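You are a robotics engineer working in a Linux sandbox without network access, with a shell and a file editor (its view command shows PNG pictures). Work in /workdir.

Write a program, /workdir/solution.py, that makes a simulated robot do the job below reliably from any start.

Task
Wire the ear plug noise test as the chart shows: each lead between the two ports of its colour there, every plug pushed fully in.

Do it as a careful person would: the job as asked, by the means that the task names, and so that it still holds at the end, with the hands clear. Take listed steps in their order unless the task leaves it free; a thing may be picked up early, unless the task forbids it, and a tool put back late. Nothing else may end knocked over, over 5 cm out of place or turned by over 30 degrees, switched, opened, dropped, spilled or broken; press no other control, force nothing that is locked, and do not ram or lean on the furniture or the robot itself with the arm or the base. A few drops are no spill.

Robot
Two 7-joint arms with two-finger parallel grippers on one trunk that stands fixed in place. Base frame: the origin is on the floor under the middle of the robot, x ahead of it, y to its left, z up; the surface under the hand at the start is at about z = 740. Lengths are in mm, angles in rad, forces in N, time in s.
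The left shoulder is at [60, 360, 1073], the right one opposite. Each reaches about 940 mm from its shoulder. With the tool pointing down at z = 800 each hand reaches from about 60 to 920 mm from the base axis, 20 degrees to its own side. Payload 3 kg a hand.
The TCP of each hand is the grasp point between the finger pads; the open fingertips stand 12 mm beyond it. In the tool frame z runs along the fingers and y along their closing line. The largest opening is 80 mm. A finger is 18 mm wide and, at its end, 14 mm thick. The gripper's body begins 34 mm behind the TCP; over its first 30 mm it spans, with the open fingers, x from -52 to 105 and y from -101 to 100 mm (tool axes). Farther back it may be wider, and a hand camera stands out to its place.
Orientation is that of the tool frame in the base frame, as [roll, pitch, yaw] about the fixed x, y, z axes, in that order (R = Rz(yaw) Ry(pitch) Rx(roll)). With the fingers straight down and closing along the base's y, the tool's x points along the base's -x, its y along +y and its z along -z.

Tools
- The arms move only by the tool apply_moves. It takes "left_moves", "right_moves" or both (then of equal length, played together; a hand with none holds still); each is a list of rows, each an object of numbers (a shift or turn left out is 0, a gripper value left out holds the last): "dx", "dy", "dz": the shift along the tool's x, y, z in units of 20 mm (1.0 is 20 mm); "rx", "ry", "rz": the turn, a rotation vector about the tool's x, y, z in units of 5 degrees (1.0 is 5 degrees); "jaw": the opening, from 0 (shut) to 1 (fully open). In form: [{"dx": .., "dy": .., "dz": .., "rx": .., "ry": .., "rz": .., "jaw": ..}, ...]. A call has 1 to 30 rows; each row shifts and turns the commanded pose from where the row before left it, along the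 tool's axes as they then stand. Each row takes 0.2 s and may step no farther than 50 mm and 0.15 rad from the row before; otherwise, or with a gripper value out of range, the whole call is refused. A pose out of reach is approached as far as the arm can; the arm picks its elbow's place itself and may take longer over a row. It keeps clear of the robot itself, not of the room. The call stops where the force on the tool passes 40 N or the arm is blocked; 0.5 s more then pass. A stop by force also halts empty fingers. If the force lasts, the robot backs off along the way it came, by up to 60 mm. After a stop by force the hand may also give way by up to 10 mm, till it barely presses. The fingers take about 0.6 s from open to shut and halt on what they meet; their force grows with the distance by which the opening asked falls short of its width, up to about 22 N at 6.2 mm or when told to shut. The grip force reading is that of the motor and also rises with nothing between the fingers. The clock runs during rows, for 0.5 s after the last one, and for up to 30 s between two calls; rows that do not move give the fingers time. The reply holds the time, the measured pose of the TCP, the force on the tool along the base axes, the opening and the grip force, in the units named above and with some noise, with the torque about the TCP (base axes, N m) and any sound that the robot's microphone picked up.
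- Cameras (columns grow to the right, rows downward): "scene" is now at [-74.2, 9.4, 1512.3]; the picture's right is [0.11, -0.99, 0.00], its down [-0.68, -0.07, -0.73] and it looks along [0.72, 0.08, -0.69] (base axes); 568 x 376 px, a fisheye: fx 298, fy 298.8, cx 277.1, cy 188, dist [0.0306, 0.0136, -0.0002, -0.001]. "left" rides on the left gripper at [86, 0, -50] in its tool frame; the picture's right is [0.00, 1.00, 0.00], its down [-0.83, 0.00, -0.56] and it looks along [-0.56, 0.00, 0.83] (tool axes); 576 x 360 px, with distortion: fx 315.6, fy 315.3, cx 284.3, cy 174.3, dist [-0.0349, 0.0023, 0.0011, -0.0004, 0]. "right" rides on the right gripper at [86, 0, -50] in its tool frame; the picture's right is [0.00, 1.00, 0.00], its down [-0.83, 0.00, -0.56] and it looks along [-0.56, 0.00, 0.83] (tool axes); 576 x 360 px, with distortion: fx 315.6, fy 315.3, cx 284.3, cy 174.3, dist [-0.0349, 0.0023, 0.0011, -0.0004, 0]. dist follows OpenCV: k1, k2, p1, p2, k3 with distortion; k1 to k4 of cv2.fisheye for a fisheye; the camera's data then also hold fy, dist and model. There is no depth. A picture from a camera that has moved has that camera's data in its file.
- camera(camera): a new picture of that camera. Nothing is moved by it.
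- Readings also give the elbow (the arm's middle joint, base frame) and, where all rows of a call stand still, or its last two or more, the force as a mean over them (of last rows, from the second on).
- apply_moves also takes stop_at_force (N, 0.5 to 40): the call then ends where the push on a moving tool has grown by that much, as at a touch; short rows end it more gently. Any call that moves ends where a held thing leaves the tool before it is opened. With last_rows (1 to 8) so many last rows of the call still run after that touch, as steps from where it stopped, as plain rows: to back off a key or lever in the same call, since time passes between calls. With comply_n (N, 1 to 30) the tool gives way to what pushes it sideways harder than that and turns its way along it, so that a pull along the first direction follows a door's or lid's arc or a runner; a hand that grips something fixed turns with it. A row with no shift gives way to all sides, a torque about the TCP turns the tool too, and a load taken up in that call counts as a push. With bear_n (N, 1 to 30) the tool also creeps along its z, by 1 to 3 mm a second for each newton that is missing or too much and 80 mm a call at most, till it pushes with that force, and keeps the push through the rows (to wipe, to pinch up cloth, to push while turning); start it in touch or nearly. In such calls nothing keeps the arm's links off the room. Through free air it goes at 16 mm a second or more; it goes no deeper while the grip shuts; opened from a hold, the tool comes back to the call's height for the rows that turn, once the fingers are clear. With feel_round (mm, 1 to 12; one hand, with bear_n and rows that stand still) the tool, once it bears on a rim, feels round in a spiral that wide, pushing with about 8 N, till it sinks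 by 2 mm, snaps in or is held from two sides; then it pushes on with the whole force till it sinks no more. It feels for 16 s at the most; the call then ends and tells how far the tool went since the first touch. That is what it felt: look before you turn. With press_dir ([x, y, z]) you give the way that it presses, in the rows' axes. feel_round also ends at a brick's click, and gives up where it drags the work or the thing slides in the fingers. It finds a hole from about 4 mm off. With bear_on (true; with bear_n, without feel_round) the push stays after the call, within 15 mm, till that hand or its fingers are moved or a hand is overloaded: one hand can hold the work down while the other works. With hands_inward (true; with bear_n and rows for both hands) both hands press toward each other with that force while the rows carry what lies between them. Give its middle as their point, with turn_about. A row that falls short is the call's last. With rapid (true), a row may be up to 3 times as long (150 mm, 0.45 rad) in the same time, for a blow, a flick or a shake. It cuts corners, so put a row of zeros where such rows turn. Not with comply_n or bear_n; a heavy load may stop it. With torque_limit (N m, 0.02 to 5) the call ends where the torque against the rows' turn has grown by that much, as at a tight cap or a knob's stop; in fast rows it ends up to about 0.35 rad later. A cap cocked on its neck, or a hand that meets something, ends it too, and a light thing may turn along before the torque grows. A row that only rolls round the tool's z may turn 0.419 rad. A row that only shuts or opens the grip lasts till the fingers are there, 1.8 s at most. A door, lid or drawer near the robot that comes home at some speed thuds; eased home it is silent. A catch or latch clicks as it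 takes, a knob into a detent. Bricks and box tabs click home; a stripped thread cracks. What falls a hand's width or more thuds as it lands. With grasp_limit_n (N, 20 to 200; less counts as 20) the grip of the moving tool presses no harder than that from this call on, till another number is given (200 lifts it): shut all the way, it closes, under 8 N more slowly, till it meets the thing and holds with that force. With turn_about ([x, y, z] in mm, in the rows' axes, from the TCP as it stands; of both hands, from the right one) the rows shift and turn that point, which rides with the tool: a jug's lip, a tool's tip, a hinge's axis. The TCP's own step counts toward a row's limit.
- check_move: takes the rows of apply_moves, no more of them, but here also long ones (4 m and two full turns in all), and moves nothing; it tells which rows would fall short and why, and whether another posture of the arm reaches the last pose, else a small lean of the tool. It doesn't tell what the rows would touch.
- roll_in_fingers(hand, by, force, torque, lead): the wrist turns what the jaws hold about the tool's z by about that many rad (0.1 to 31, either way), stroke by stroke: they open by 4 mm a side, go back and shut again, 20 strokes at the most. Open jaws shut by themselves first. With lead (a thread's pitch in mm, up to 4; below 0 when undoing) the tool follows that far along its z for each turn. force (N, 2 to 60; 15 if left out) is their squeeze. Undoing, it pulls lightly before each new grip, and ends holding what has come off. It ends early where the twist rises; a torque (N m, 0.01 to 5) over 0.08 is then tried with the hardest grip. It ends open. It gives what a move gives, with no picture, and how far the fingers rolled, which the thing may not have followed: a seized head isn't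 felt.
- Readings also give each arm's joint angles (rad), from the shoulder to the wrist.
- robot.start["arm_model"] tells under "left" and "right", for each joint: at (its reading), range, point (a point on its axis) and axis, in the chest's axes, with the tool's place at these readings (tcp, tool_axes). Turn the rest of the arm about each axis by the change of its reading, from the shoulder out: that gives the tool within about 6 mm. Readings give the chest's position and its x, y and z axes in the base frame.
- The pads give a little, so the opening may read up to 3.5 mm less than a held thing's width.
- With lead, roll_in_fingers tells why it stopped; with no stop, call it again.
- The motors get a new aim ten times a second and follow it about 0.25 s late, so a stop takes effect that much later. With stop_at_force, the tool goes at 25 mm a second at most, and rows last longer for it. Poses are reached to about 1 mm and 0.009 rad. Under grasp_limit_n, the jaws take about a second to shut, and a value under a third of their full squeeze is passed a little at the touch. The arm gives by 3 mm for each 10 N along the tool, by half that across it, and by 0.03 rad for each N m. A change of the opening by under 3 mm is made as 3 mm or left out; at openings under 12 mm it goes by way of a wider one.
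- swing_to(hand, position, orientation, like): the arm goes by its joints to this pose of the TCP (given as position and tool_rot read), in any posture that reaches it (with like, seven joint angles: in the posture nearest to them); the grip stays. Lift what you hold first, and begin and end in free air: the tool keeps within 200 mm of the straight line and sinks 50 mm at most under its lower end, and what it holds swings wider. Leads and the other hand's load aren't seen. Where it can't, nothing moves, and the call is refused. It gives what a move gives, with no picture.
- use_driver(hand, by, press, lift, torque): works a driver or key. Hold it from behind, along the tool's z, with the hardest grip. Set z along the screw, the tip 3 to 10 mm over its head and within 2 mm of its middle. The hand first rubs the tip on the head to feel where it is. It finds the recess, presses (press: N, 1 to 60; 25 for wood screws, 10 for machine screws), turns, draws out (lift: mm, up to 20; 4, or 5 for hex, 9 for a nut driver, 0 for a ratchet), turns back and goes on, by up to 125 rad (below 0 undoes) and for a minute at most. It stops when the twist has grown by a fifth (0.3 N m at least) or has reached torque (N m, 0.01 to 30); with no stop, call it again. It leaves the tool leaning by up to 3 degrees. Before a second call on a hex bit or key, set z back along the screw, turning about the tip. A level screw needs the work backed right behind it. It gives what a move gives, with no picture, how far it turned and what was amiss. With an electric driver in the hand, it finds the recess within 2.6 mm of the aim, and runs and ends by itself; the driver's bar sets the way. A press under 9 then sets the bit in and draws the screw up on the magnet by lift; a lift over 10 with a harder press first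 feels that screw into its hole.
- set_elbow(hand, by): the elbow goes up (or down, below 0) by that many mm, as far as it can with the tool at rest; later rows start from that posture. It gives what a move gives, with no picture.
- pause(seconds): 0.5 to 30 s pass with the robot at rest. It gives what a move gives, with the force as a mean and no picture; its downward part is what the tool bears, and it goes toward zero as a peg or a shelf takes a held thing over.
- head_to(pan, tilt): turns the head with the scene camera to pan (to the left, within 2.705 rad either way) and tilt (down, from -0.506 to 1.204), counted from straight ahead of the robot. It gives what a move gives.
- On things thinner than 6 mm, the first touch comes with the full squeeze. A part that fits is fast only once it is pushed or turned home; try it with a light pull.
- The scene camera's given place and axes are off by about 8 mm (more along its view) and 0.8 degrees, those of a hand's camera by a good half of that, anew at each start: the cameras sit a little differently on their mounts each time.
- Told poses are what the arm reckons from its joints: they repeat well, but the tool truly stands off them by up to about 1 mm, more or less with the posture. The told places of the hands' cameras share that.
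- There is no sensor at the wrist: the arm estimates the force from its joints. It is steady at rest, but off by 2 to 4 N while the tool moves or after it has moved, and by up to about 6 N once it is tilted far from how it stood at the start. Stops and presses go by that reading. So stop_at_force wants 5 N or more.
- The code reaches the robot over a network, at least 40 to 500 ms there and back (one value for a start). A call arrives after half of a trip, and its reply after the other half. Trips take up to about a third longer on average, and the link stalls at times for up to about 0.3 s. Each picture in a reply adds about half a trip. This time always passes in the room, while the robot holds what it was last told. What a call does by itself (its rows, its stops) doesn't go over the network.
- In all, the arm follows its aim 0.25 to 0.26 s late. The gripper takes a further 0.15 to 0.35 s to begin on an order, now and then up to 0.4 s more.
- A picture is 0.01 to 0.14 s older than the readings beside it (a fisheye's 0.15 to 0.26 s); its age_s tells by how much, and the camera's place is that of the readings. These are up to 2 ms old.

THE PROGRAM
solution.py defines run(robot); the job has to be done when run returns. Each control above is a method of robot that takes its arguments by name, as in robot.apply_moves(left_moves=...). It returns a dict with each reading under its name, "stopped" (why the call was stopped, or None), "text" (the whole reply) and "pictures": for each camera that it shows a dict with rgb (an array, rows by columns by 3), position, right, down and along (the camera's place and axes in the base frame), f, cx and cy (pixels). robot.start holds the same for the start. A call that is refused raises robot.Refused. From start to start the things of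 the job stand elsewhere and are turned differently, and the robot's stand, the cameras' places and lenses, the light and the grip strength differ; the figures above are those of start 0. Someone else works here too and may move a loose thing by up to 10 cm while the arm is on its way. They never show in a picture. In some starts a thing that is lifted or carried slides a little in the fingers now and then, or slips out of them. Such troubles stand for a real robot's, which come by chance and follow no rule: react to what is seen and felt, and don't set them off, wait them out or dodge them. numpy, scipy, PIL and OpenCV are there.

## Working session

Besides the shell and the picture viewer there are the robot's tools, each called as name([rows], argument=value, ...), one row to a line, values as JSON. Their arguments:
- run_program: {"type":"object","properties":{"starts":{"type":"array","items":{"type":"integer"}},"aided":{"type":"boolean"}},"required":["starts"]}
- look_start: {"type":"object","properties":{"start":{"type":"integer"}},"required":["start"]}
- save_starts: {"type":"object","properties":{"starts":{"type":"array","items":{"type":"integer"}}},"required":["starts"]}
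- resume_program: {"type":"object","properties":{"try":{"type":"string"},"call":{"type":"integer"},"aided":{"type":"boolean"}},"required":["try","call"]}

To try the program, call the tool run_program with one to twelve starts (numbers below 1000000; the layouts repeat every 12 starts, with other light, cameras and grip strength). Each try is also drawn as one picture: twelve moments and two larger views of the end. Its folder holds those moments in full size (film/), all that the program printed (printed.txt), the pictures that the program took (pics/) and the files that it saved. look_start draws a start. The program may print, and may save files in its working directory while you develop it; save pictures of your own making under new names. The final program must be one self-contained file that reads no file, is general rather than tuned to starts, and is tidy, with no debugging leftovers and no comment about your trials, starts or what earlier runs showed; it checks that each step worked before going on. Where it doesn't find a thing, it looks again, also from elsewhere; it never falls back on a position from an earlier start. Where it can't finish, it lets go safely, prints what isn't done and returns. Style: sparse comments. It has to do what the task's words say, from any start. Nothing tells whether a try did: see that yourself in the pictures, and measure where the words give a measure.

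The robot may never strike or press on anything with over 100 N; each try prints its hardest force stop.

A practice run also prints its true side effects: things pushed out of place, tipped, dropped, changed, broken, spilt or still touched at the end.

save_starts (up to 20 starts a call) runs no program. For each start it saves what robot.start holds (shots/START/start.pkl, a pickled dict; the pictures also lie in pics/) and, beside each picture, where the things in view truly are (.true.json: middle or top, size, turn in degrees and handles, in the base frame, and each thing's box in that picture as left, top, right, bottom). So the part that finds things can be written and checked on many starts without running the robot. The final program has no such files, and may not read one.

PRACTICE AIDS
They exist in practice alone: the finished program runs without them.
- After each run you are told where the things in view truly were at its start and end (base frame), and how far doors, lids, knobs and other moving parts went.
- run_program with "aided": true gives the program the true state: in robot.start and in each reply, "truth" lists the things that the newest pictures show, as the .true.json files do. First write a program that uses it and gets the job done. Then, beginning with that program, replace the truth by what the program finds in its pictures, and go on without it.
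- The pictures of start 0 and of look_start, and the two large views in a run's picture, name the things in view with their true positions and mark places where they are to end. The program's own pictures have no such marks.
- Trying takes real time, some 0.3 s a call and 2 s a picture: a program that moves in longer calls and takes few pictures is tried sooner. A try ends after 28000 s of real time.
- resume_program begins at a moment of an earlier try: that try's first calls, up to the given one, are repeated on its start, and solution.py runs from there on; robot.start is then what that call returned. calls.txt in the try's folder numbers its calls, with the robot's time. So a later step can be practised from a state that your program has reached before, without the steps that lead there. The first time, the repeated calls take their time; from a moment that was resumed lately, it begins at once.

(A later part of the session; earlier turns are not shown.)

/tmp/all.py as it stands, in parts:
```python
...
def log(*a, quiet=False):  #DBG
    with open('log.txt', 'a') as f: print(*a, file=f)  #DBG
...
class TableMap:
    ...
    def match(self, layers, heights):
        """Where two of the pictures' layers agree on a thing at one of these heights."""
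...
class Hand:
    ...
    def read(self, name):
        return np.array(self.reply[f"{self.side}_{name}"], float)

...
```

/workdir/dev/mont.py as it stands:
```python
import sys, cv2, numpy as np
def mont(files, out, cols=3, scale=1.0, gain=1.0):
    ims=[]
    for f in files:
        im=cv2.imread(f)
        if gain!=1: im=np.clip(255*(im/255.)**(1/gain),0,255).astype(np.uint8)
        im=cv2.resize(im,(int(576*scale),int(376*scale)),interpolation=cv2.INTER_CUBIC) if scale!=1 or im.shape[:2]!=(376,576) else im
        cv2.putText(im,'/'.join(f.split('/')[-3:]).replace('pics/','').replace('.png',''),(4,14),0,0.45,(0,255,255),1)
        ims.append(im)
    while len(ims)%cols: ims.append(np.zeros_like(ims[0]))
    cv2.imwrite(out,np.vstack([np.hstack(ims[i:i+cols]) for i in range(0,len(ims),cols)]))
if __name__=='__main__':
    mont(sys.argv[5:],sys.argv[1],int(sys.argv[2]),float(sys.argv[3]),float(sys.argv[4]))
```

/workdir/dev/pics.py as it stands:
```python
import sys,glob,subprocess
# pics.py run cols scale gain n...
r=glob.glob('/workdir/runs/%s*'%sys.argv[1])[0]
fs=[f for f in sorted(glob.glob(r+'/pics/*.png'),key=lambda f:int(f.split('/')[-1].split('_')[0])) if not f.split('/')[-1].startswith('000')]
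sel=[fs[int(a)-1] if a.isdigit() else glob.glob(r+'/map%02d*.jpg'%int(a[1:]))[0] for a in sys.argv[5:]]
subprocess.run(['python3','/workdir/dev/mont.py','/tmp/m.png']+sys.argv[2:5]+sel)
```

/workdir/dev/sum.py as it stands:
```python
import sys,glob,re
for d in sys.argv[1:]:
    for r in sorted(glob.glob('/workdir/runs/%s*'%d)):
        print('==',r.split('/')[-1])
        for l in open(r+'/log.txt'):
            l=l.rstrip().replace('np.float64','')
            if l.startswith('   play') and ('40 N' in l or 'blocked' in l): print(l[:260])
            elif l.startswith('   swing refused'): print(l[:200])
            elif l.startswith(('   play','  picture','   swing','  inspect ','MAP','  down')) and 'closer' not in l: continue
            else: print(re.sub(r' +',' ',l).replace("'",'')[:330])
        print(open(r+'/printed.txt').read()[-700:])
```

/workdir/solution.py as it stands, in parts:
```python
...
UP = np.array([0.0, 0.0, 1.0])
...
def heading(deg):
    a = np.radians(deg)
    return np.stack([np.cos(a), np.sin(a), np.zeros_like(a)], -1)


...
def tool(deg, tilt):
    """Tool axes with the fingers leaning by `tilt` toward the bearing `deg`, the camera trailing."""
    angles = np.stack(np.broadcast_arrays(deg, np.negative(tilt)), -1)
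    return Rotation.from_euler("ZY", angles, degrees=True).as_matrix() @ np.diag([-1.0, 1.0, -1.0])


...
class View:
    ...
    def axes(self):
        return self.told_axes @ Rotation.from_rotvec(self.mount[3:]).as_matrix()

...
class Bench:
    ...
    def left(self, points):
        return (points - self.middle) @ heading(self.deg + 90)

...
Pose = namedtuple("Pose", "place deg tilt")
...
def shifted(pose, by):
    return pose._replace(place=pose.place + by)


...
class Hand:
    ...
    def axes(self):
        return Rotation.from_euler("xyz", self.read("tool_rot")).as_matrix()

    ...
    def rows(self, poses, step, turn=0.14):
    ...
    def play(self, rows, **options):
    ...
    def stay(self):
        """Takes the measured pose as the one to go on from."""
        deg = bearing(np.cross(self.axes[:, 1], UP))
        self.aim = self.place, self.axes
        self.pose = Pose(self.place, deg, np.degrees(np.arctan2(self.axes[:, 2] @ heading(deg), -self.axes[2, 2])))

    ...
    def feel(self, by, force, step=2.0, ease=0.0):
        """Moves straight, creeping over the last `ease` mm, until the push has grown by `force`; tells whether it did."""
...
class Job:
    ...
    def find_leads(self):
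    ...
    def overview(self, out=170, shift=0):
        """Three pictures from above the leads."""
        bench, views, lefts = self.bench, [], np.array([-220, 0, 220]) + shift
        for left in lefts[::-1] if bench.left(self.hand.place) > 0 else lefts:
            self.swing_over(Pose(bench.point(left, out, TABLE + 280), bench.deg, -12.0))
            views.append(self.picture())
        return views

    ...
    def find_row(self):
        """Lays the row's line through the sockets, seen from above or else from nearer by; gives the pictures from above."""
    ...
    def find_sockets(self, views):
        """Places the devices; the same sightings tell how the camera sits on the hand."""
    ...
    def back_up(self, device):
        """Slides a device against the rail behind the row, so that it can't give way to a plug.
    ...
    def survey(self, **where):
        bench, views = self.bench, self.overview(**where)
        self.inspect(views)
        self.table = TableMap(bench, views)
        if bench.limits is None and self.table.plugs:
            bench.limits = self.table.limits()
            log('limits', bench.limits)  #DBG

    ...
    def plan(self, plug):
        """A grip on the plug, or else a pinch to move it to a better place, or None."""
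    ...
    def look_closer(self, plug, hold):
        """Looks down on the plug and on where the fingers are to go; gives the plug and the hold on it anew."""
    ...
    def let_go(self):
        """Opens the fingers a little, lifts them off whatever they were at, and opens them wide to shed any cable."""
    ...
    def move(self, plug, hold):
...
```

```bash
cd /workdir; python3 dev/sum.py 029_start92 | grep -v "ring off\|push back\|shut in" | cut -c1-200 | sed -n 12,250p | grep -n "" | tail -130
```

```text
91: inspect closer test ears LEFT [0.5 0.5 0. ] 0.76 False
92: inspect closer level meter LEFT [-0.5 1.5 0. ] 0.61 False
93: inspect closer level meter RIGHT [-0.5 1. 0. ] 0.74 False
94:options [(y, 276, 208, 47, 0, 0), (y, -181, 187, -121, 0, 4)]
95: lay yellow at (3, 60, -50)
96: pinch -133.0 200.0 deg -107 tilt 8 open 25 over 28 fwd True cost 3.3
97: inspect closer test ears LEFT [0.5 0.5 0. ] 0.74 False
98: inspect closer level meter LEFT [0. 1.5 0. ] 0.63 False
99: inspect closer level meter RIGHT [-0.5 1.5 0. ] 0.75 False
100:options [(y, 262, 205, 14, 0, 0), (y, 9, 59, -45, 0, 0)]
101: grip yellow 10.0 70.0 -45 skew 0 tilt 31 behind 27 -> level meter TONE back 0
102: held [-4. 1. 1.2] 0.74
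103: poke 0 0 depth 4.4 side 0.2 up -0.9
104: again depth 7.4 False F [-1.1 1.2 -1.3]
105: push [-0.8 -0.1 0. ] snap F [-14.3 0.7 -0.7]
106: pushed level meter TONE snap slid -4.8 short 0.0
107: inspect closer test ears LEFT [0.5 0.5 0. ] 0.74 False
108: inspect closer test ears RIGHT [-1. 1. 0.] 0.69 False
109: inspect closer level meter LEFT [0. 1.5 0. ] 0.63 False
110:options [(y, 263, 207, 13, 0, 0)]
111: grip yellow 256.0 213.0 12 skew 0 tilt 31 behind 27 -> speaker INPUT back 0
112: held [-4.1 1. 1.8] 0.85
113: poke 0 0 depth 1.4 side -0.0 up -1.2
114: again depth 3.5 False F [-1.4 1.6 -0.4]
115: pushed speaker INPUT slid -12.6 short 0.0
116: inspect closer speaker INPUT [ 7.5 -0.5 0. ] 0.67 False
117: STALL in travel
118: inspect closer test ears LEFT [ 1. -0.5 0. ] 0.74 False
119: inspect closer test ears LEFT [1.5 0.5 0. ] 0.73 False
120: inspect closer test ears RIGHT [-0.5 0.5 0. ] 0.69 False
121: inspect closer level meter TONE [0. 1.5 0. ] 0.70 False
122: inspect closer level meter LEFT [-0.5 1.5 0. ] 0.63 False
123: inspect closer level meter RIGHT [-0.5 2. 0. ] 0.75 False
124: press in speaker INPUT [ 7.5 -0.5 0. ]
125: push [-3.2 0.6 -0.8] None F [-23.8 -7.6 3.9]
126: push [-0.7 0.5 -0.6] None F [-26.6 -6.7 2.9]
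127: pushed speaker INPUT slid -3.4 short 0.0
128: inspect closer speaker INPUT [ 9. -0.5 2. ] 0.65 False
129: STALL in travel
130: inspect closer test ears LEFT [0. 0.5 0. ] 0.75 False
131: inspect closer level meter LEFT [0. 2. 0.] 0.61 False
132: inspect closer level meter RIGHT [-0.5 2. 0. ] 0.75 False
133: press in speaker INPUT [ 9. -0.5 2. ]
134: push [-2.5 0.3 -1.2] None F [-24.5 -9.3 4.1]
135: push [ 0.2 0.3 -1. ] None F [-26.7 -9.6 1.4]
136:   play 2 {'stop_at_force': 32} [898.6 216.  788.4] F [-8.4  3.   1.1] op 10.8 q [-0.   1.3  0.3  0.9  0.2  0.6 -0.9]  stopped in row 2 (left hand): the force on the tool passed its limit at 40 N (the
137: pushed speaker INPUT slid -3.1 short 0.0
138: inspect closer speaker INPUT [ 7. -0.5 0. ] 0.66 False
139: STALL in travel
140: inspect closer test ears LEFT [0. 0.5 0. ] 0.74 False
141: inspect closer level meter LEFT [-0.5 1.5 0. ] 0.63 False
142: press in speaker INPUT [ 7. -0.5 0. ]
143: push [-2.9 0.6 -0.5] None F [-23.2 -8.1 3.5]
144: push [-0.5 0.2 -0.6] None F [-27.2 -10. 3. ]
145: pushed speaker INPUT slid -3.0 short 0.0
146: inspect closer speaker INPUT [ 7. -0.5 0. ] 0.67 False
147: STALL in travel
148: inspect closer test ears LEFT [1.5 0.5 0. ] 0.74 False
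149: inspect closer test ears LEFT [1. 0.5 0. ] 0.73 False
150: inspect closer test ears RIGHT [0. 0.5 0. ] 0.71 False
151: inspect closer level meter TONE [0. 2. 2.] 0.72 False
152: press in speaker INPUT [ 7. -0.5 0. ]
153: push [-2.9 0.4 -0.5] None F [-25.4 -7. 2.4]
154: push [-0.3 0.5 -0.7] None F [-29.6 -10.2 3.1]
155: pushed speaker INPUT slid -3.0 short 0.0
156: inspect closer speaker INPUT [ 3.5 -0.5 0. ] 0.63 False
157: STALL in travel
158: inspect closer test ears LEFT [0. 0. 0.] 0.73 False
159: inspect closer test ears RIGHT [0.5 0.5 0. ] 0.70 False
160: press in speaker INPUT [ 3.5 -0.5 0. ]
161: push [-3.7 0.9 -1.1] None F [-23.9 -5.5 4.5]
162: push [-0.4 0.4 -1.1] None F [-23.4 -3.4 0.8]
163: pushed speaker INPUT slid -3.3 short 0.0
164: inspect closer speaker INPUT [5.5 0. 2. ] 0.63 False
165: STALL in travel
166: inspect closer test ears LEFT [1. 0.5 0. ] 0.75 False
167: inspect closer test ears LEFT [1. 0.5 0. ] 0.73 False
168: inspect closer level meter LEFT [0.5 1. 0. ] 0.63 False
169: press in test ears LEFT [1. 0.5 0. ]
170: push [-2.8 0.2 -0.1] None F [-20.2 -5.7 4.4]
171: push [-1.6 0.2 -0.5] None F [-24.9 -7.1 4.9]
172: push [ 2.3 0.3 -1. ] None F [-25.3 -4. 3.1]
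173: push [ 5.5 0.2 -1.2] None F [-32.1 -5.1 0.5]
174: pushed test ears LEFT slid 4.6 short 0.0
175: inspect closer speaker INPUT [6.5 0. 0. ] 0.66 False
176: STALL in travel
177: inspect closer test ears LEFT [0.5 1. 0. ] 0.73 False
178:options []
179: inspect closer speaker INPUT [ 5.5 -0.5 2. ] 0.64 False
180: STALL in travel
181: inspect closer test ears LEFT [1.5 0. 0. ] 0.74 False
182: inspect closer test ears LEFT [1.5 1.5 0. ] 0.77 False
183: inspect closer test ears RIGHT [-0.5 1. 0. ] 0.70 False
184: inspect closer level meter TONE [-1.5 1.5 2. ] 0.68 False
185: inspect closer level meter LEFT [0. 1.5 0. ] 0.62 False
186: inspect closer level meter RIGHT [-0.5 2. 0. ] 0.74 False
187: inspect closer level meter POWER [-2. 1.5 2. ] 0.69 False
188: inspect closer battery pack POWER [-2. 0.5 0. ] 0.60 False
189: press in test ears LEFT [1.5 1.5 0. ]
190: push [-3.7 0.3 0. ] None F [-25.5 -7.5 3.4]
191: push [-3.5 0.3 0. ] None F [-31.1 -8.5 3.5]
192: push [ 2.1 0.1 -0.7] None F [-30.6 -8. 3.7]
193: push [ 5.3 0. -1.1] None F [-33. -9.6 4.1]
194:   play 4 {'stop_at_force': 32} [827.2 134.4 786. ] F [-1.   1.2  1.1] op 14.0 q [ 0.   1.1  0.3  1.4  0.1  0.3 -0.8]  stopped in row 4 (left hand): the force on the tool passed its limit at 40 N (the
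195: pushed test ears LEFT slid 4.4 short 0.0
196: inspect closer speaker INPUT [3.5 0. 2. ] 0.64 False
197: STALL in travel
198: inspect closer test ears LEFT [0.5 1. 0. ] 0.74 False
199: inspect closer test ears RIGHT [0.5 1. 0. ] 0.70 False
200: inspect closer level meter LEFT [-0.5 2. 0. ] 0.62 False
201:options []
202: inspect closer speaker INPUT [4. 0. 0.] 0.66 False
203: STALL in travel
204: inspect closer test ears LEFT [1. 1.5 0. ] 0.75 False
205: inspect closer test ears LEFT [1. 1. 0.] 0.72 False
206: inspect closer test ears RIGHT [0. 0.5 0. ] 0.70 False
207: inspect closer level meter TONE [-1. 2. 0.] 0.67 False
208: inspect closer level meter LEFT [-0.5 2. 0. ] 0.62 False
209: inspect closer level meter RIGHT [-0.5 2. 0. ] 0.74 False
210: inspect closer level meter POWER [-2.5 1.5 0. ] 0.69 False
211: inspect closer battery pack POWER [-2. 1.5 0. ] 0.59 False
212:options []
213: inspect closer speaker INPUT [8. 1. 2.] 0.66 False
214: STALL in travel
215: inspect closer test ears LEFT [1. 1. 0.] 0.75 False
216: inspect closer test ears LEFT [0. 1. 0.] 0.72 False
217: inspect closer level meter RIGHT [-0.5 2. 0. ] 0.74 False
218:options []
219:Not done: no plug is seated in speaker INPUT
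220:
```

```bash
cd /workdir; cat > dev/pushes.py <<'EOF'
import sys,glob,re,numpy as np
np.set_printoptions(precision=1,suppress=True)
r=glob.glob('/workdir/runs/%s*'%sys.argv[1])[0]; L=open(r+'/log.txt').read().splitlines()
R=np.array([[.7071,-.7071,0],[.7071,.7071,0],[0,0,1]])
name=sys.argv[2]; k=0
for i,l in enumerate(L):
    if l.startswith('  pushed '+name):
        k+=1
        if k>int(sys.argv[3]): break
        j=max(n for n in range(i) if L[n].startswith(('  held','  press in')))
        ref=None
        for m in L[j:i+5]:
            if m.startswith('   play'):
                a=re.findall(r'\[([^\]]*)\]',m); p=R@np.array(a[0].split(),float); F=R@np.array(a[1].split(),float)
                if ref is None: ref=p
                print('   ',m[8:m.index('[')].replace("'stop_at_force': ",''),'in/left/z',np.append(p[:2]-ref[:2],p[2]-740),'F',F,re.search(r'op \S+',m)[0],m[m.rindex(']')+1:][:95] if m.count(']')==3 else m[-90:])
            else: print(m[:150])
EOF
python3 dev/pushes.py 029_start88 "level meter RIGHT" 3; python3 dev/pushes.py 029_start87 "test ears RIGHT" 2
```

```text
  held [-0.4  1.9  1.6] 0.77
  ring off left 0.19 up 0.52 like 0.93 score 0.47
    2 {9}  in/left/z [ 0.   0.  46.3] F [ 0.6 -1.7  0.1] op 14.0   
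    1 {}  in/left/z [ 9.4 -0.8 47.2] F [ 1.2 -0.6 -0.1] op 14.0   
    1 {}  in/left/z [ 9.3 -0.5 46.7] F [ 1.3 -0.7 -0.2] op 14.0   
    13 {6}  in/left/z [21.5 -0.6 45.3] F [ 1.2 -1.5 -0.2] op 14.0   
  poke 0 0 depth 7.5 side 0.3 up -1.5
    11 {32}  in/left/z [29.6 -0.9 45.8] F [-2.8 -0.4  1.9] op 14.0   stopped in row 10 (left hand): TOUCH; the commanded pose now lies on the row's line, as far a
  pushed level meter RIGHT  slid -18.4 short 0.0
    1 {26}  in/left/z [29.6 -0.9 45.7] F [ 4.  -1.3  1.2] op 14.0   
    1 {}  in/left/z [29.6 -0.8 45.6] F [ 2.1 -0.8  0. ] op 25.8   
    7 {}  in/left/z [-15.5  -0.4 115.4] F [ 1.7 -0.3  0.4] op 25.8   
  picture 63 left
  press in level meter RIGHT [13.  1.  0.]
    4 {}  in/left/z [  0.    0.  117.9] F [ 1.3 -0.4  0.8] op 25.8   
    3 {}  in/left/z [28.1 -0.4 76.5] F [ 0.7 -1.6  0.3] op 25.8   
    1 {}  in/left/z [26.1  0.2 75.8] F [ 0.9 -1.5  0. ] op 25.8   
    1 {}  in/left/z [27.4  0.6 75.6] F [ 1.1 -1.3 -0.6] op 25.8   
    1 {}  in/left/z [27.4  0.6 75.6] F [ 1.1 -1.1 -0.7] op 25.8   
    12 {8}  in/left/z [46.   0.5 47.8] F [ 0.8  0.1 -0.3] op 25.8   
    1 {}  in/left/z [45.8 -1.7 47.9] F [-0.8 -3.8  0.6] op 13.8   
    8 {32}  in/left/z [47.9 -2.  47.8] F [-1.1 -3.   1.7] op 14.0   stopped in row 7 (left hand): TOUCH; the commanded pose now lies on the row's line, as far al
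  pushed level meter RIGHT  slid -16.9 short 0.0
    1 {26}  in/left/z [47.9 -2.1 47.5] F [-0.5 -5.4  0.5] op 14.0   
    1 {}  in/left/z [47.8 -2.  47.6] F [ 1.6 -1.3  0.5] op 25.8   
    7 {}  in/left/z [  1.9  -0.6 117.4] F [ 1.8 -0.4 -0.2] op 25.8   
  picture 69 left
  press in level meter RIGHT [13.  2.  0.]
    4 {}  in/left/z [  0.    0.  118.7] F [ 2.4 -2.   1.1] op 25.8   
    3 {}  in/left/z [27.4  0.6 75.6] F [ 0.8 -0.8  0.7] op 25.8   
    12 {8}  in/left/z [45.7  0.8 47.7] F [1.1 0.1 0.7] op 25.8   
    1 {}  in/left/z [45.4 -2.1 47.7] F [-0.4 -4.8  1.4] op 13.8   
    8 {32}  in/left/z [47.1 -2.  47.3] F [-0.8 -2.6  0.8] op 14.0   stopped in row 7 (left hand): TOUCH; the commanded pose now lies on the row's line, as far al
  pushed level meter RIGHT  slid -17.8 short 0.0
    1 {26}  in/left/z [47.1 -2.  47.1] F [ 1.1 -5.2  0.2] op 14.0   
    1 {}  in/left/z [47.2 -1.9 47.2] F [ 0.4 -0.4 -0.3] op 25.8   
    7 {}  in/left/z [  0.9  -0.1 117.3] F [ 1.9 -1.6 -0.2] op 25.8   
  picture 75 left
  held [-8.2  1.   2.2] 0.57
    3 {9}  in/left/z [ 0.   0.  45.7] F [-1.2 -0.4 -1. ] op 13.6   
    1 {}  in/left/z [ 9.5 -0.5 45.7] F [-1.6 -0.2  0.2] op 13.6   
    1 {}  in/left/z [ 8.7 -1.8 45.4] F [-1.1 -0.2  0.5] op 13.6   
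    1 {}  in/left/z [ 8.5 -0.4 45.8] F [-1.  -0.7  0.4] op 13.6   
    1 {}  in/left/z [ 9.2 -1.  44.5] F [-0.6 -1.3  0.8] op 13.6   
    13 {6}  in/left/z [20.3 -1.6 44.2] F [-1.3  0.5  0.7] op 13.6   stopped in row 13 (left hand): TOUCH; the commanded pose now lies on the row's line, as far a
  poke 0 0 depth 6.4 side 0.1 up -1.3
    12 {32}  in/left/z [27.5 -3.7 44.4] F [-2.4 -3.5  2.5] op 13.6   stopped in row 9 (left hand): TOUCH; the commanded pose now lies on the row's line, as far al
  pushed test ears RIGHT  slid -20.3 short 0.0
    1 {26}  in/left/z [27.4 -3.7 44.3] F [ 0.8 -4.2  1.7] op 13.6   
    1 {}  in/left/z [26.6 -2.1 44.4] F [-0.9 -0.1  1.6] op 25.8   
    7 {}  in/left/z [-19.3  -1.2 113.6] F [-0.4  1.5  0.8] op 25.8   
  picture 61 left
  press in test ears RIGHT [18.5 -3.   2. ]
    4 {}  in/left/z [  0.    0.  118.4] F [-1.   0.7  0.9] op 25.8   
    3 {}  in/left/z [26.9 -0.9 75.8] F [-0.3  0.6  0.6] op 25.8   
    12 {8}  in/left/z [44.9 -1.3 47.8] F [ 0.5 -1.2  1.3] op 25.8   
    1 {}  in/left/z [45.2 -1.3 48.3] F [ 0.3 -0.7  1.6] op 12.5   
    11 {32}  in/left/z [46.9 -0.6 51.6] F [-1.7 -0.3  2.1] op 0.0   stopped in row 4 (left hand): the held thing left the tool; the commanded pose is now the mea
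  pushed test ears RIGHT  slid -22.9 short 0.0
    1 {26}  in/left/z [46.2 -0.2 51.7] F [-0.6 -0.7  2.8] op 0.0   
    1 {}  in/left/z [45.9 -0.4 50.3] F [-1.4  0.6  1.6] op 26.1   
    7 {}  in/left/z [  1.1   0.8 120.7] F [0.8 0.6 0.1] op 26.1   
  picture 67 left
```

```bash
cd /workdir; python3 dev/pics.py 029_start88 3 0.85 1.3 62 63 67 68 69 75; cp /tmp/m.png /tmp/m88.png; python3 dev/pics.py 029_start87 3 0.85 1.3 58 60 61 65 66 67
```

```text
(no output)
```

View /tmp/m88.png

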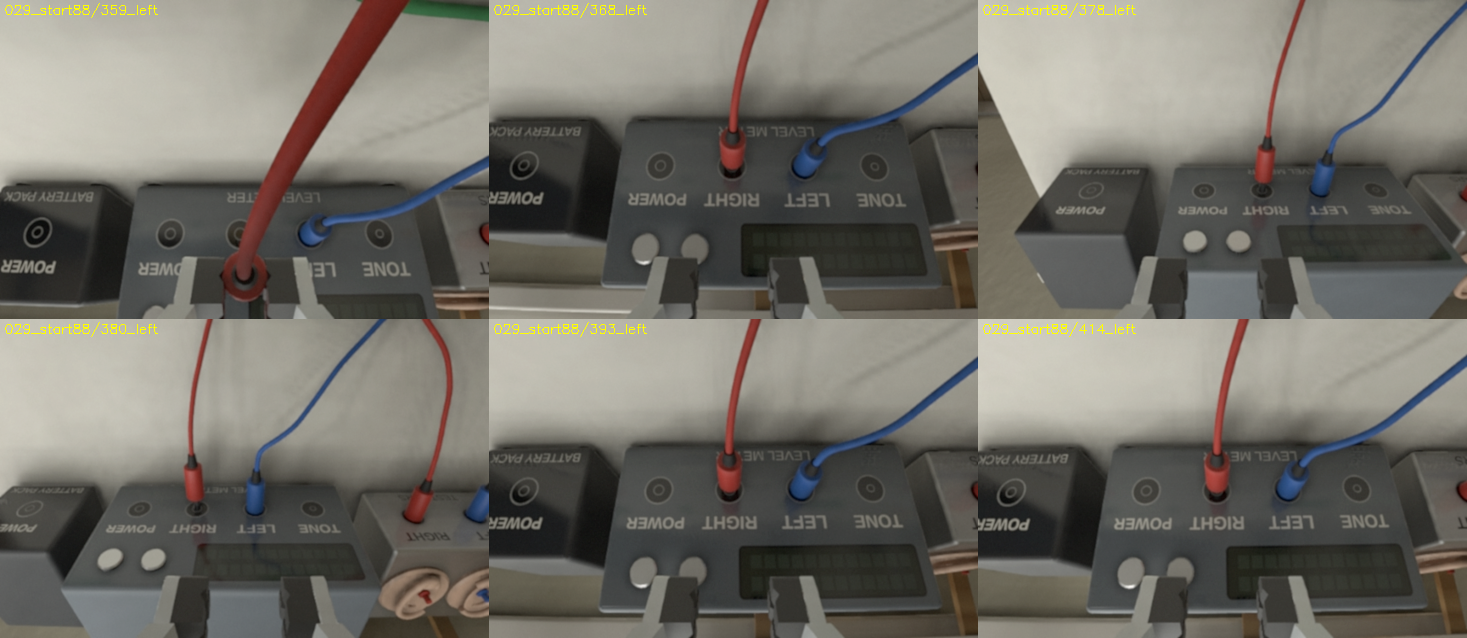

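View /tmp/m.png

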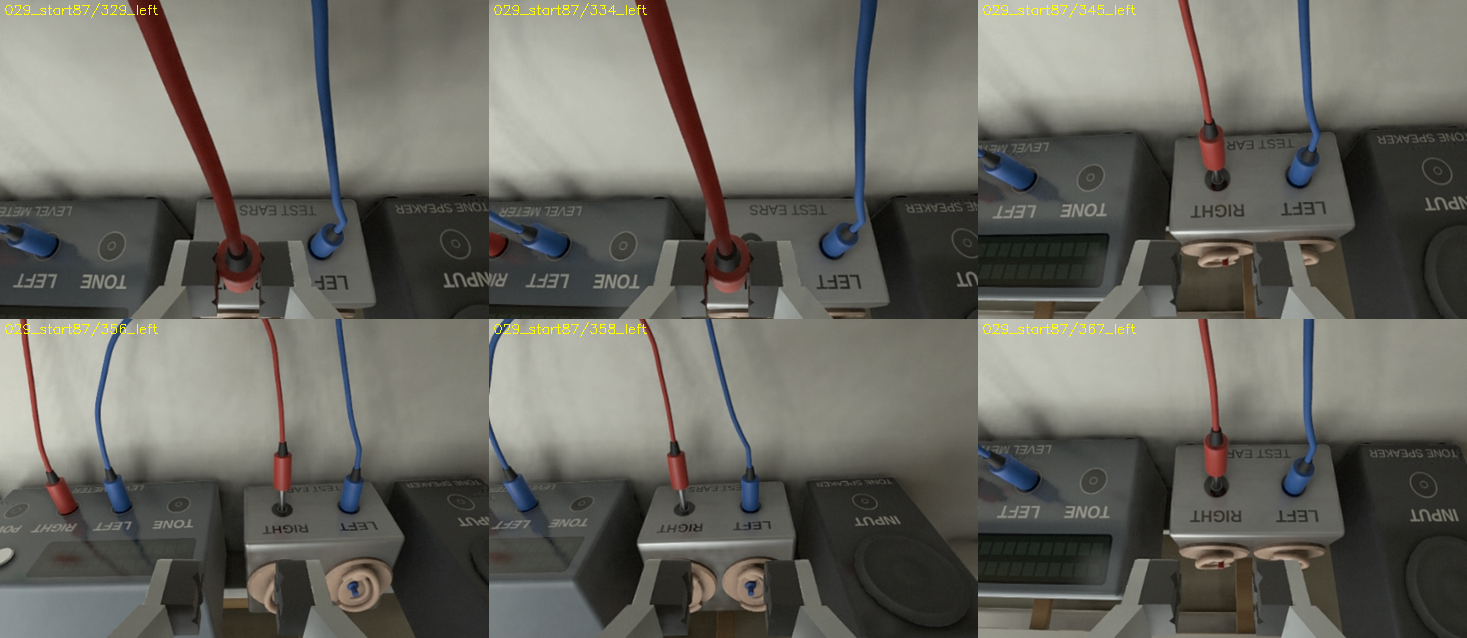

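```bash
cd /workdir; cat > dev/jams.py <<'EOF'
import sys,glob,re,numpy as np
np.set_printoptions(precision=1,suppress=True)
R=np.array([[.7071,-.7071,0],[.7071,.7071,0],[0,0,1]])
tot={}
for d in sys.argv[1:]:
  for r in sorted(glob.glob('/workdir/runs/%s*'%d)):
    L=open(r+'/log.txt').read().splitlines()
    for i,l in enumerate(L):
        if not l.startswith('  pushed '): continue
        name=re.match(r'  pushed (.*?) (snap)? ?slid (\S+) short (\S+)',l)
        j=max(n for n in range(i) if L[n].startswith(('  held','  press in')))
        again=L[j].startswith('  press')
        kind='JACK' if 'LEFT' in l or 'RIGHT' in l else 'POW' if 'POWER' in l else 'MINI'
        ok=bool(name[2]); t=tot.setdefault((kind,again),[0,0]); t[0]+=ok; t[1]+=1
        if ok or again and '-a' not in sys.argv: continue
        pl=[m for m in L[j:i] if m.startswith('   play')]
        a=re.findall(r'\[([^\]]*)\]',pl[-1]); p=R@np.array(a[0].split(),float)
        nx=next((m for m in L[i:] if m.startswith('  inspect '+name[1]) or m.startswith('  inspect closer '+name[1])),'')
        pk=[re.sub(r' +',' ',m[2:]).replace('depth','d').replace('False','').replace('True','T') for m in L[j:i] if m.startswith(('  poke','  again'))]
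        print(r[-11:].replace('start',''),'%-18s'%name[1],'slid',name[3],'short',name[4],'z %.1f'%(p[2]-740),re.sub(r' +',' ',L[j][2:]),'|',' '.join(x.split(' F ')[0] for x in pk)[-60:],'|',re.sub(r' +',' ',nx[nx.find('['):]))
print(tot)
EOF
python3 dev/jams.py 027 029 | cut -c1-200
```

```text
027_73 level meter LEFT   slid -28.9 short 8.5 z 45.7 held [-4.1 0.5 3. ] 0.49 | again d 3.4 T poke 0 2 d -3.7 side -0.2 up -0.5 again d 3.3  | [18.5 -1. 4. ] 0.65
027_76 speaker INPUT      slid -12.5 short 0.0 z 46.5 held [-6.1 0.6 2.2] 0.51 | poke 0 0 d -3.2 side 0.6 up -0.7 again d 0.6  | [ 4.5 -1. 0. ] 0.60
027_77 level meter LEFT   slid -11.7 short 5.1 z 49.2 held [-2.6 -0.2 0.2] 0.45 | de 0.2 up -0.1 again d -1.2 T poke 0 2 d 7.6 side 0.0 up 0.9 | [ 3. -1.5 0. ] 0.62
027_77 test ears RIGHT    slid -9.3 short 0.0 z 49.5 held [ 0.2 -0.2 -2.2] 0.66 |  again d 1.0 T poke 0 -4 d 2.4 side 0.4 up -0.2 again d 8.4  | [ 4. -5. 5.] 0.58
027_78 level meter RIGHT  slid -18.2 short 11.5 z 47.3 held [ 3.7 -0.1 0.1] 0.59 | poke 0 0 d 7.3 side 0.0 up -0.3 | [ 9.5 -0.5 0. ] 0.66
027_80 level meter LEFT   slid -21.3 short 11.1 z 45.3 held [-4.4 0.9 1.8] 0.54 | poke 0 0 d 8.1 side 0.0 up -0.7 | [16.5 -1. 2. ] 0.66
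027_80 speaker INPUT      slid -10.4 short 0.0 z 46.6 held [-3.1 0.5 1.6] 0.59 | poke 0 0 d 2.9 side 0.4 up -1.0 again d 6.7  | [ 6. 1.5 -2. ] 0.59
027_81 level meter RIGHT  slid -13.1 short 4.7 z 46.7 held [-0.5 0.7 0.4] 0.72 | -0.1 up -0.3 again d -1.4 T poke 0 -2 d 7.6 side -0.0 up 0.3 | [ 5. -0.5 0. ] 0.64
027_83 level meter LEFT   slid -14.0 short 6.9 z 47.8 held [-10.4 0.8 0.2] 0.66 | poke 0 0 d 8.4 side 0.4 up 0.4 | [ 8.5 -2. 0. ] 0.61
027_83 battery pack POWER slid 10.0 short 0.0 z 48.3 held [0.7 1. 2.2] 0.60 | 9 again d 4.9 T poke 0 2 d 2.7 side 0.5 up -1.7 again d 6.3  | [13. -0.5 -3. ] 0.65
027_83 speaker INPUT      slid -5.5 short 0.0 z 47.2 held [0.4 0.7 1.8] 0.57 | 8 again d 5.0 T poke 0 2 d 1.1 side 0.2 up -1.6 again d 6.7  | [ 3.5 -1.5 0. ] 0.57
029_72 level meter LEFT   slid -24.9 short 9.2 z 42.6 held [-4.4 -1.1 2.8] 0.53 | 0.1 up -0.7 again d -0.1 T poke 0 -2 d 7.4 side -0.2 up -1.1 | [20. -4.5 5. ] 0.61
029_85 level meter RIGHT  slid -14.1 short 5.5 z 47.3 held [-0.4 1.9 -0.3] 0.72 | poke 0 0 d 8.1 side 0.3 up -1.1 | [ 7.5 -0.5 2. ] 0.59
029_85 speaker INPUT      slid -11.6 short 4.9 z 48.4 held [-8.2 1.2 0.1] 0.69 | poke 0 0 d 2.1 side -0.3 up -1.0 again d 6.4  | [ 3.5 -1. -4. ] 0.57
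029_86 level meter TONE   slid -9.8 short 2.5 z 49.6 held [-5.5 0.4 -0.3] 0.72 | poke 0 0 d 3.8 side 0.2 up -0.5 again d 8.0  | [ 3. 0.5 -2. ] 0.66
029_87 level meter LEFT   slid -10.8 short 4.2 z 47.0 held [-0.7 0.9 0.6] 0.70 | poke 0 0 d 8.0 side 0.2 up -0.4 | [4.5 0.5 0. ] 0.62
029_87 test ears RIGHT    slid -20.3 short 0.0 z 44.4 held [-8.2 1. 2.2] 0.57 | poke 0 0 d 6.4 side 0.1 up -1.3 | [18. -7. 10.] 0.67
029_88 level meter LEFT   slid -20.7 short 2.0 z 46.2 held [1. 2.3 1.7] 0.62 | poke 0 0 d -2.3 side 0.5 up -0.9 again d 3.9  | [11. 1. 0.] 0.59
029_88 level meter RIGHT  slid -18.4 short 0.0 z 45.8 held [-0.4 1.9 1.6] 0.77 | poke 0 0 d 7.5 side 0.3 up -1.5 | [13. 0. 0.] 0.62
029_90 level meter LEFT   slid -12.8 short 7.1 z 48.4 held [-4.1 0.7 -0.1] 0.60 | poke 0 0 d 8.8 side -0.1 up 0.2 | [ 9.5 -0.5 0. ] 0.62
029_91 level meter LEFT   slid 3.7 short 0.3 z 47.0 held [-3. 0.6 2.7] 0.61 | poke 0 0 d 6.7 side 0.3 up 0.6 | [ 8. -6.5 -2. ] 0.54
029_92 test ears RIGHT    slid -18.8 short 0.0 z 46.0 held [-0.5 0.4 1.6] 0.60 | poke 0 0 d 1.9 side -0.7 up -0.9 again d 7.9  | [16. -0.5 0. ] 0.65
029_92 level meter LEFT   slid -17.8 short 10.0 z 45.7 held [-5.8 0.5 3.1] 0.61 | poke 0 0 d 1.5 side 0.1 up -1.2 again d 8.1  | [14. 3.5 0. ] 0.64
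029_92 speaker INPUT      slid -12.6 short 0.0 z 46.4 held [-4.1 1. 1.8] 0.85 | poke 0 0 d 1.4 side -0.0 up -1.2 again d 3.5  | [ 8.5 -1.5 0. ] 0.64
029_93 level meter RIGHT  slid -12.9 short 4.8 z 48.2 held [ 4.6 0.6 -2.3] 0.52 |  0.1 up -0.1 again d 1.8 T poke 0 -2 d 7.9 side -0.2 up -0.0 | [ 7.5 -0.5 0. ] 0.61
029_94 level meter LEFT   slid -14.2 short 9.4 z 46.7 held [-2.3 -1.3 0.5] 0.67 | poke 0 0 d 7.8 side 0.3 up -0.7 | [10.5 0. 0. ] 0.65
029_94 level meter RIGHT  slid -12.6 short 5.5 z 47.8 held [-3. -1.5 0.2] 0.65 | poke 0 0 d 7.8 side 0.1 up -0.2 | [8.5 0. 0. ] 0.62
{('JACK', False): [67, 87], ('JACK', True): [16, 35], ('MINI', False): [36, 42], ('POW', False): [41, 42], ('MINI', True): [5, 14], ('POW', True): [1, 6]}
```

```bash
cd /workdir; cat > dev/exp_push.py <<'EOF'


def exp_push(self, socket, seat, snaps):
    hand = self.hand; inward, left = heading(seat.deg), heading(seat.deg + 90); B = np.array([inward, left, UP])
    pin = socket.kind.pin
    base = seat._replace(place=hand.place + ((seat.place - hand.place) @ inward) * inward)
    def st(tag):
        log('X', tag, 'at', B @ (hand.place - base.place) + [pin, 0, 0], 'F', B @ hand.read('contact_force'), 'T', (B @ hand.read('ft_torque') * 10).round(1), 'rot', (B @ np.degrees(Rotation.from_matrix(hand.axes @ tool(base.deg, base.tilt).T).as_rotvec())), hand.reply.get('heard') or '', str(hand.reply['stopped'] or '')[:70])
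    d0, d1 = (8, pin - 5) if pin > 20 else (4.5, pin - 3)
    def reset():
        hand.stay()
        for _ in range(3):
            hand.aim = hand.place, hand.axes
            hand.play(hand.rows([shifted(base, (d0 - pin) * inward)], 5)); hand.pose = shifted(base, (d0 - pin) * inward); hand.aim = hand.pose.place, tool(base.deg, base.tilt)
    def depth(): return (hand.place - base.place) @ inward + pin
    for name, dl, dz, yaw, pit in (('none', 0, 0, 0, 0), ('left2', 2.5, 0, 0, 0), ('down2', 0, -2.5, 0, 0), ('yaw', 0, 0, 4, 0), ('both', 2, -2, -3, 0)):
        for method in 'ABC':
            if hand.snaps > snaps: break
            reset()
            p = Pose(hand.pose.place + dl * left + dz * UP, base.deg + yaw, base.tilt + pit)
            hand.play(hand.rows([p], 5)); hand.pose = p; hand.aim = p.place, tool(p.deg, p.tilt)
            st('%s %s %s start' % (socket.name, name, method))
            if method == 'C':
                hand.play(hand.rows([shifted(p, (d1 - d0) * inward)], 1.5), comply_n=3, stop_at_force=32); st('   end')
                continue
            for k in range(12):
                if depth() > d1 - 0.8 or hand.snaps > snaps: break
                f = hand.read('contact_force'); side = f - (f @ inward) * inward
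                by = min(3, d1 - depth()) * inward + (0.2 * side if method == 'B' else 0)
                stopped = hand.feel(by, 30, step=2.5); st('   step')
                if stopped or -hand.read('contact_force') @ inward > 27: break
    if hand.snaps == snaps:
        reset()
        p = shifted(hand.pose, 2 * left - 2 * UP); hand.play(hand.rows([p], 5)); st('D start')
        hand.play([{'dx': 0}] * 15, bear_n=25, comply_n=3, press_dir=(hand.axes.T @ inward).tolist()); st('   D end'); log(hand.reply['text'][:500])
        hand.stay()
    real_push(self, socket, seat, snaps)
real_push, Job.push_home = Job.push_home, exp_push
def work(self):
    self.find_leads(); self.find_sockets(self.find_row())
    for s, c in zip(self.bench.sockets, 'yellow blue red yellow blue red green green'.split()): s.colour = c
    for d in (self.bench.devices[0], self.bench.devices[2]): self.back_up(d)
    self.find_sockets(self.overview())
    for colour, pick in (('yellow', max), ('blue', min)):
        try:
            self.survey(); self.order = [colour]
            plug = pick([p for p in self.table.plugs if p.colour == colour], key=lambda p: self.bench.left(p.middle))
            self.move(*self.look_closer(plug, self.plan(plug)))
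        except Setback as e:
            log('X SETBACK', e); self.let_go()
Job.work = work
EOF
python3 dev/build.py; cat dev/exp_push.py >> solution.py
```

```text
1773 lines
```

run_program(starts=[92], aided=true)

```text
start 92: the program ran to its end; ended at 276 s after 189 calls; force stops 1, the hardest at 40 N; side effects: none; picture: runs/030_start92/film.png
truly, at the start (base frame, mm): yellow lead middle [622.0, 189.0, 743.0]; yellow plug middle [782.0, 357.0, 746.0], turned -41.0 degrees; yellow plug middle [462.0, 21.0, 746.0], turned 132.0 degrees; blue lead middle [645.0, 61.0, 743.0]; blue plug middle [822.0, 223.0, 747.0], turned 132.0 degrees; blue plug middle [470.0, -103.0, 747.0], turned -47.0 degrees; red lead middle [746.0, 122.0, 743.0]; red plug middle [905.0, 302.0, 747.0], turned 137.0 degrees; red plug middle [588.0, -59.0, 747.0], turned -38.0 degrees; green lead middle [666.0, 171.0, 743.0]; green plug middle [828.0, 334.0, 746.0], turned -44.0 degrees; green plug middle [504.0, 9.0, 746.0], turned 134.0 degrees; battery pack middle [568.0, -201.0, 784.0], turned -143.0 degrees; wiring chart middle [844.0, -94.0, 934.0], turned -135.0 degrees; level meter middle [709.0, -65.0, 799.0], turned -135.0 degrees
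truly, at the end (base frame, mm): yellow lead middle [700.0, 205.0, 751.0]; yellow plug middle [903.0, 211.0, 780.0], turned -130.0 degrees; yellow plug middle [511.0, 81.0, 746.0], turned 131.0 degrees; blue lead middle [637.0, 157.0, 753.0]; blue plug middle [817.0, 213.0, 748.0], turned -91.0 degrees; blue plug middle [678.0, 4.0, 780.0], turned -130.0 degrees; red lead middle [747.0, 122.0, 743.0]; red plug middle [588.0, -59.0, 747.0], turned -32.0 degrees; green lead middle [666.0, 171.0, 743.0]; green plug middle [504.0, 8.0, 746.0], turned 117.0 degrees; level meter middle [701.0, -56.0, 799.0], turned -135.0 degrees; test ear block middle [838.0, 78.0, 787.0], turned -136.0 degrees; wiring chart middle [844.0, -94.0, 934.0], turned -135.0 degrees; battery pack middle [568.0, -201.0, 784.0], turned -143.0 degrees; tone speaker middle [948.0, 165.0, 816.0], turned -136.0 degrees
Not done: no plug is seated in test ears LEFT, test ears RIGHT, level meter TONE, level meter RIGHT, level meter POWER, battery pack POWER
```

```bash
cd /workdir; grep "^X\|held\|poke\|again\|push" runs/030_start92/log.txt | grep -v "push back" | sed 's/  */ /g' | cut -c1-190; grep -A1 "D end" runs/030_start92/log.txt | cut -c1-400
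```

```text
 held [-1.9 1.3 0.7] 0.77
 poke 0 0 depth 6.3 side 0.2 up -0.4
X speaker INPUT none A start at [ 4.6 0.3 -0.2] F [ 2.9 1.1 -1.6] T [-1.3 -1.4 -2.6] rot [-0.2 -0.2 0.1] 
X step at [5.8 0.3 0.2] F [-3.3 -1.8 -2. ] T [ 0.2 -1.4 -1.2] rot [-0.2 0.1 -0. ] 
X step at [7. 0.4 0. ] F [-7.2 -1.6 -2. ] T [-0.6 -1.5 -2. ] rot [-0.3 0.2 -0.1] 
X step at [8.7 0.5 0.5] F [-12.5 -3.4 -1.6] T [-0.8 -1. -2.4] rot [-0. 0.4 -0.3] 
X step at [11.6 0.5 0.6] F [-9.4 -2.5 -1.5] T [-1.1 -1.1 -2.9] rot [-0. 0.4 -0.3] 
X speaker INPUT none B start at [ 4.9 -0.9 0.2] F [ 7.2 -2.5 1.9] T [ 1.4 -1.5 -3.4] rot [-0.3 -0.4 -0.1] 
X step at [ 5. -0.9 0.2] F [-0.8 -4. 1.6] T [ 1.4 -0.7 -3.6] rot [-0.3 -0.1 -0.1] 
X step at [ 5.7 0.4 -0.2] F [-7.5 -3.4 0.7] T [ 1.3 -0.9 -3.3] rot [-0.3 0. 0.1] 
X step at [7.5 0.7 0. ] F [-7.9 1.1 0.2] T [-0.5 0.4 -3. ] rot [-0.2 0.1 0.3] 
X step at [10.7 1.1 0.4] F [-10. -1. 1.] T [ 0.1 -1.3 -3. ] rot [-0.2 0.1 0.3] snap 
 pushed speaker INPUT snap slid -7.3 short 0.0
 held [2.3 1.7 0.8] 0.74
 held [2.9 1.5 0.8] 0.74
 poke 0 0 depth 7.1 side -0.0 up 0.6
X level meter LEFT none A start at [ 8.3 -0.1 -0.1] F [-0.9 1.8 0.1] T [ 1.7 1.6 -0.5] rot [0. 0.1 0. ] 
X step at [9.8 0.1 0. ] F [-4.2 1.5 0.4] T [ 0.4 0.1 -1.5] rot [0. 0.1 0. ] 
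X step at [13.9 0. 0. ] F [-3. 1.7 0.2] T [-0.5 0.1 -0.6] rot [0. 0.1 0. ] 
X step at [16. 0.1 0.1] F [-6.6 1. 0.7] T [-0.3 -2.1 -1.3] rot [0. 0.1 0. ] 
X step at [17.2 0.4 -0.1] F [-10.5 2.2 2.4] T [-0.6 -1.4 -1.2] rot [0. 0.1 0. ] 
X step at [18.4 0.3 -0.7] F [-15.4 0.7 0.2] T [ 0.1 -2.5 -0.1] rot [-0.1 0.4 0.1] 
X step at [23.4 0.3 -0.6] F [-11.1 1. 0.7] T [ 0.3 -1.3 0. ] rot [-0.1 0.3 0.1] 
X step at [24.7 0.1 -0.7] F [-10.2 1.4 1.6] T [0.6 0.4 0.8] rot [-0.1 0.3 0.1] 
X level meter LEFT none B start at [ 7.3 -0.8 -0.2] F [ 3.5 -3.5 -3.9] T [ 1.8 -1. 0.6] rot [-0.2 0.3 -0.1] 
X step at [ 7.3 -0.8 -0.3] F [-5.2 -3.5 -0.6] T [ 1.9 -0.6 0.6] rot [-0.2 0.4 -0. ] 
X step at [ 9.3 0.6 -0.2] F [-6. -0.8 -2.1] T [ 1.1 -0.1 -0.3] rot [-0.1 0.1 -0.1] 
X step at [11.5 0.9 -0.3] F [-9.8 -0.2 -0.9] T [ 0.3 -1.7 0.3] rot [-0.1 0. -0.1] 
X step at [15.3 1.4 -0.3] F [-10.1 -0.8 -0.5] T [ 0.6 -1.4 1.2] rot [-0.1 0. -0.1] snap 
 pushed level meter LEFT snap slid -18.7 short 0.0
```

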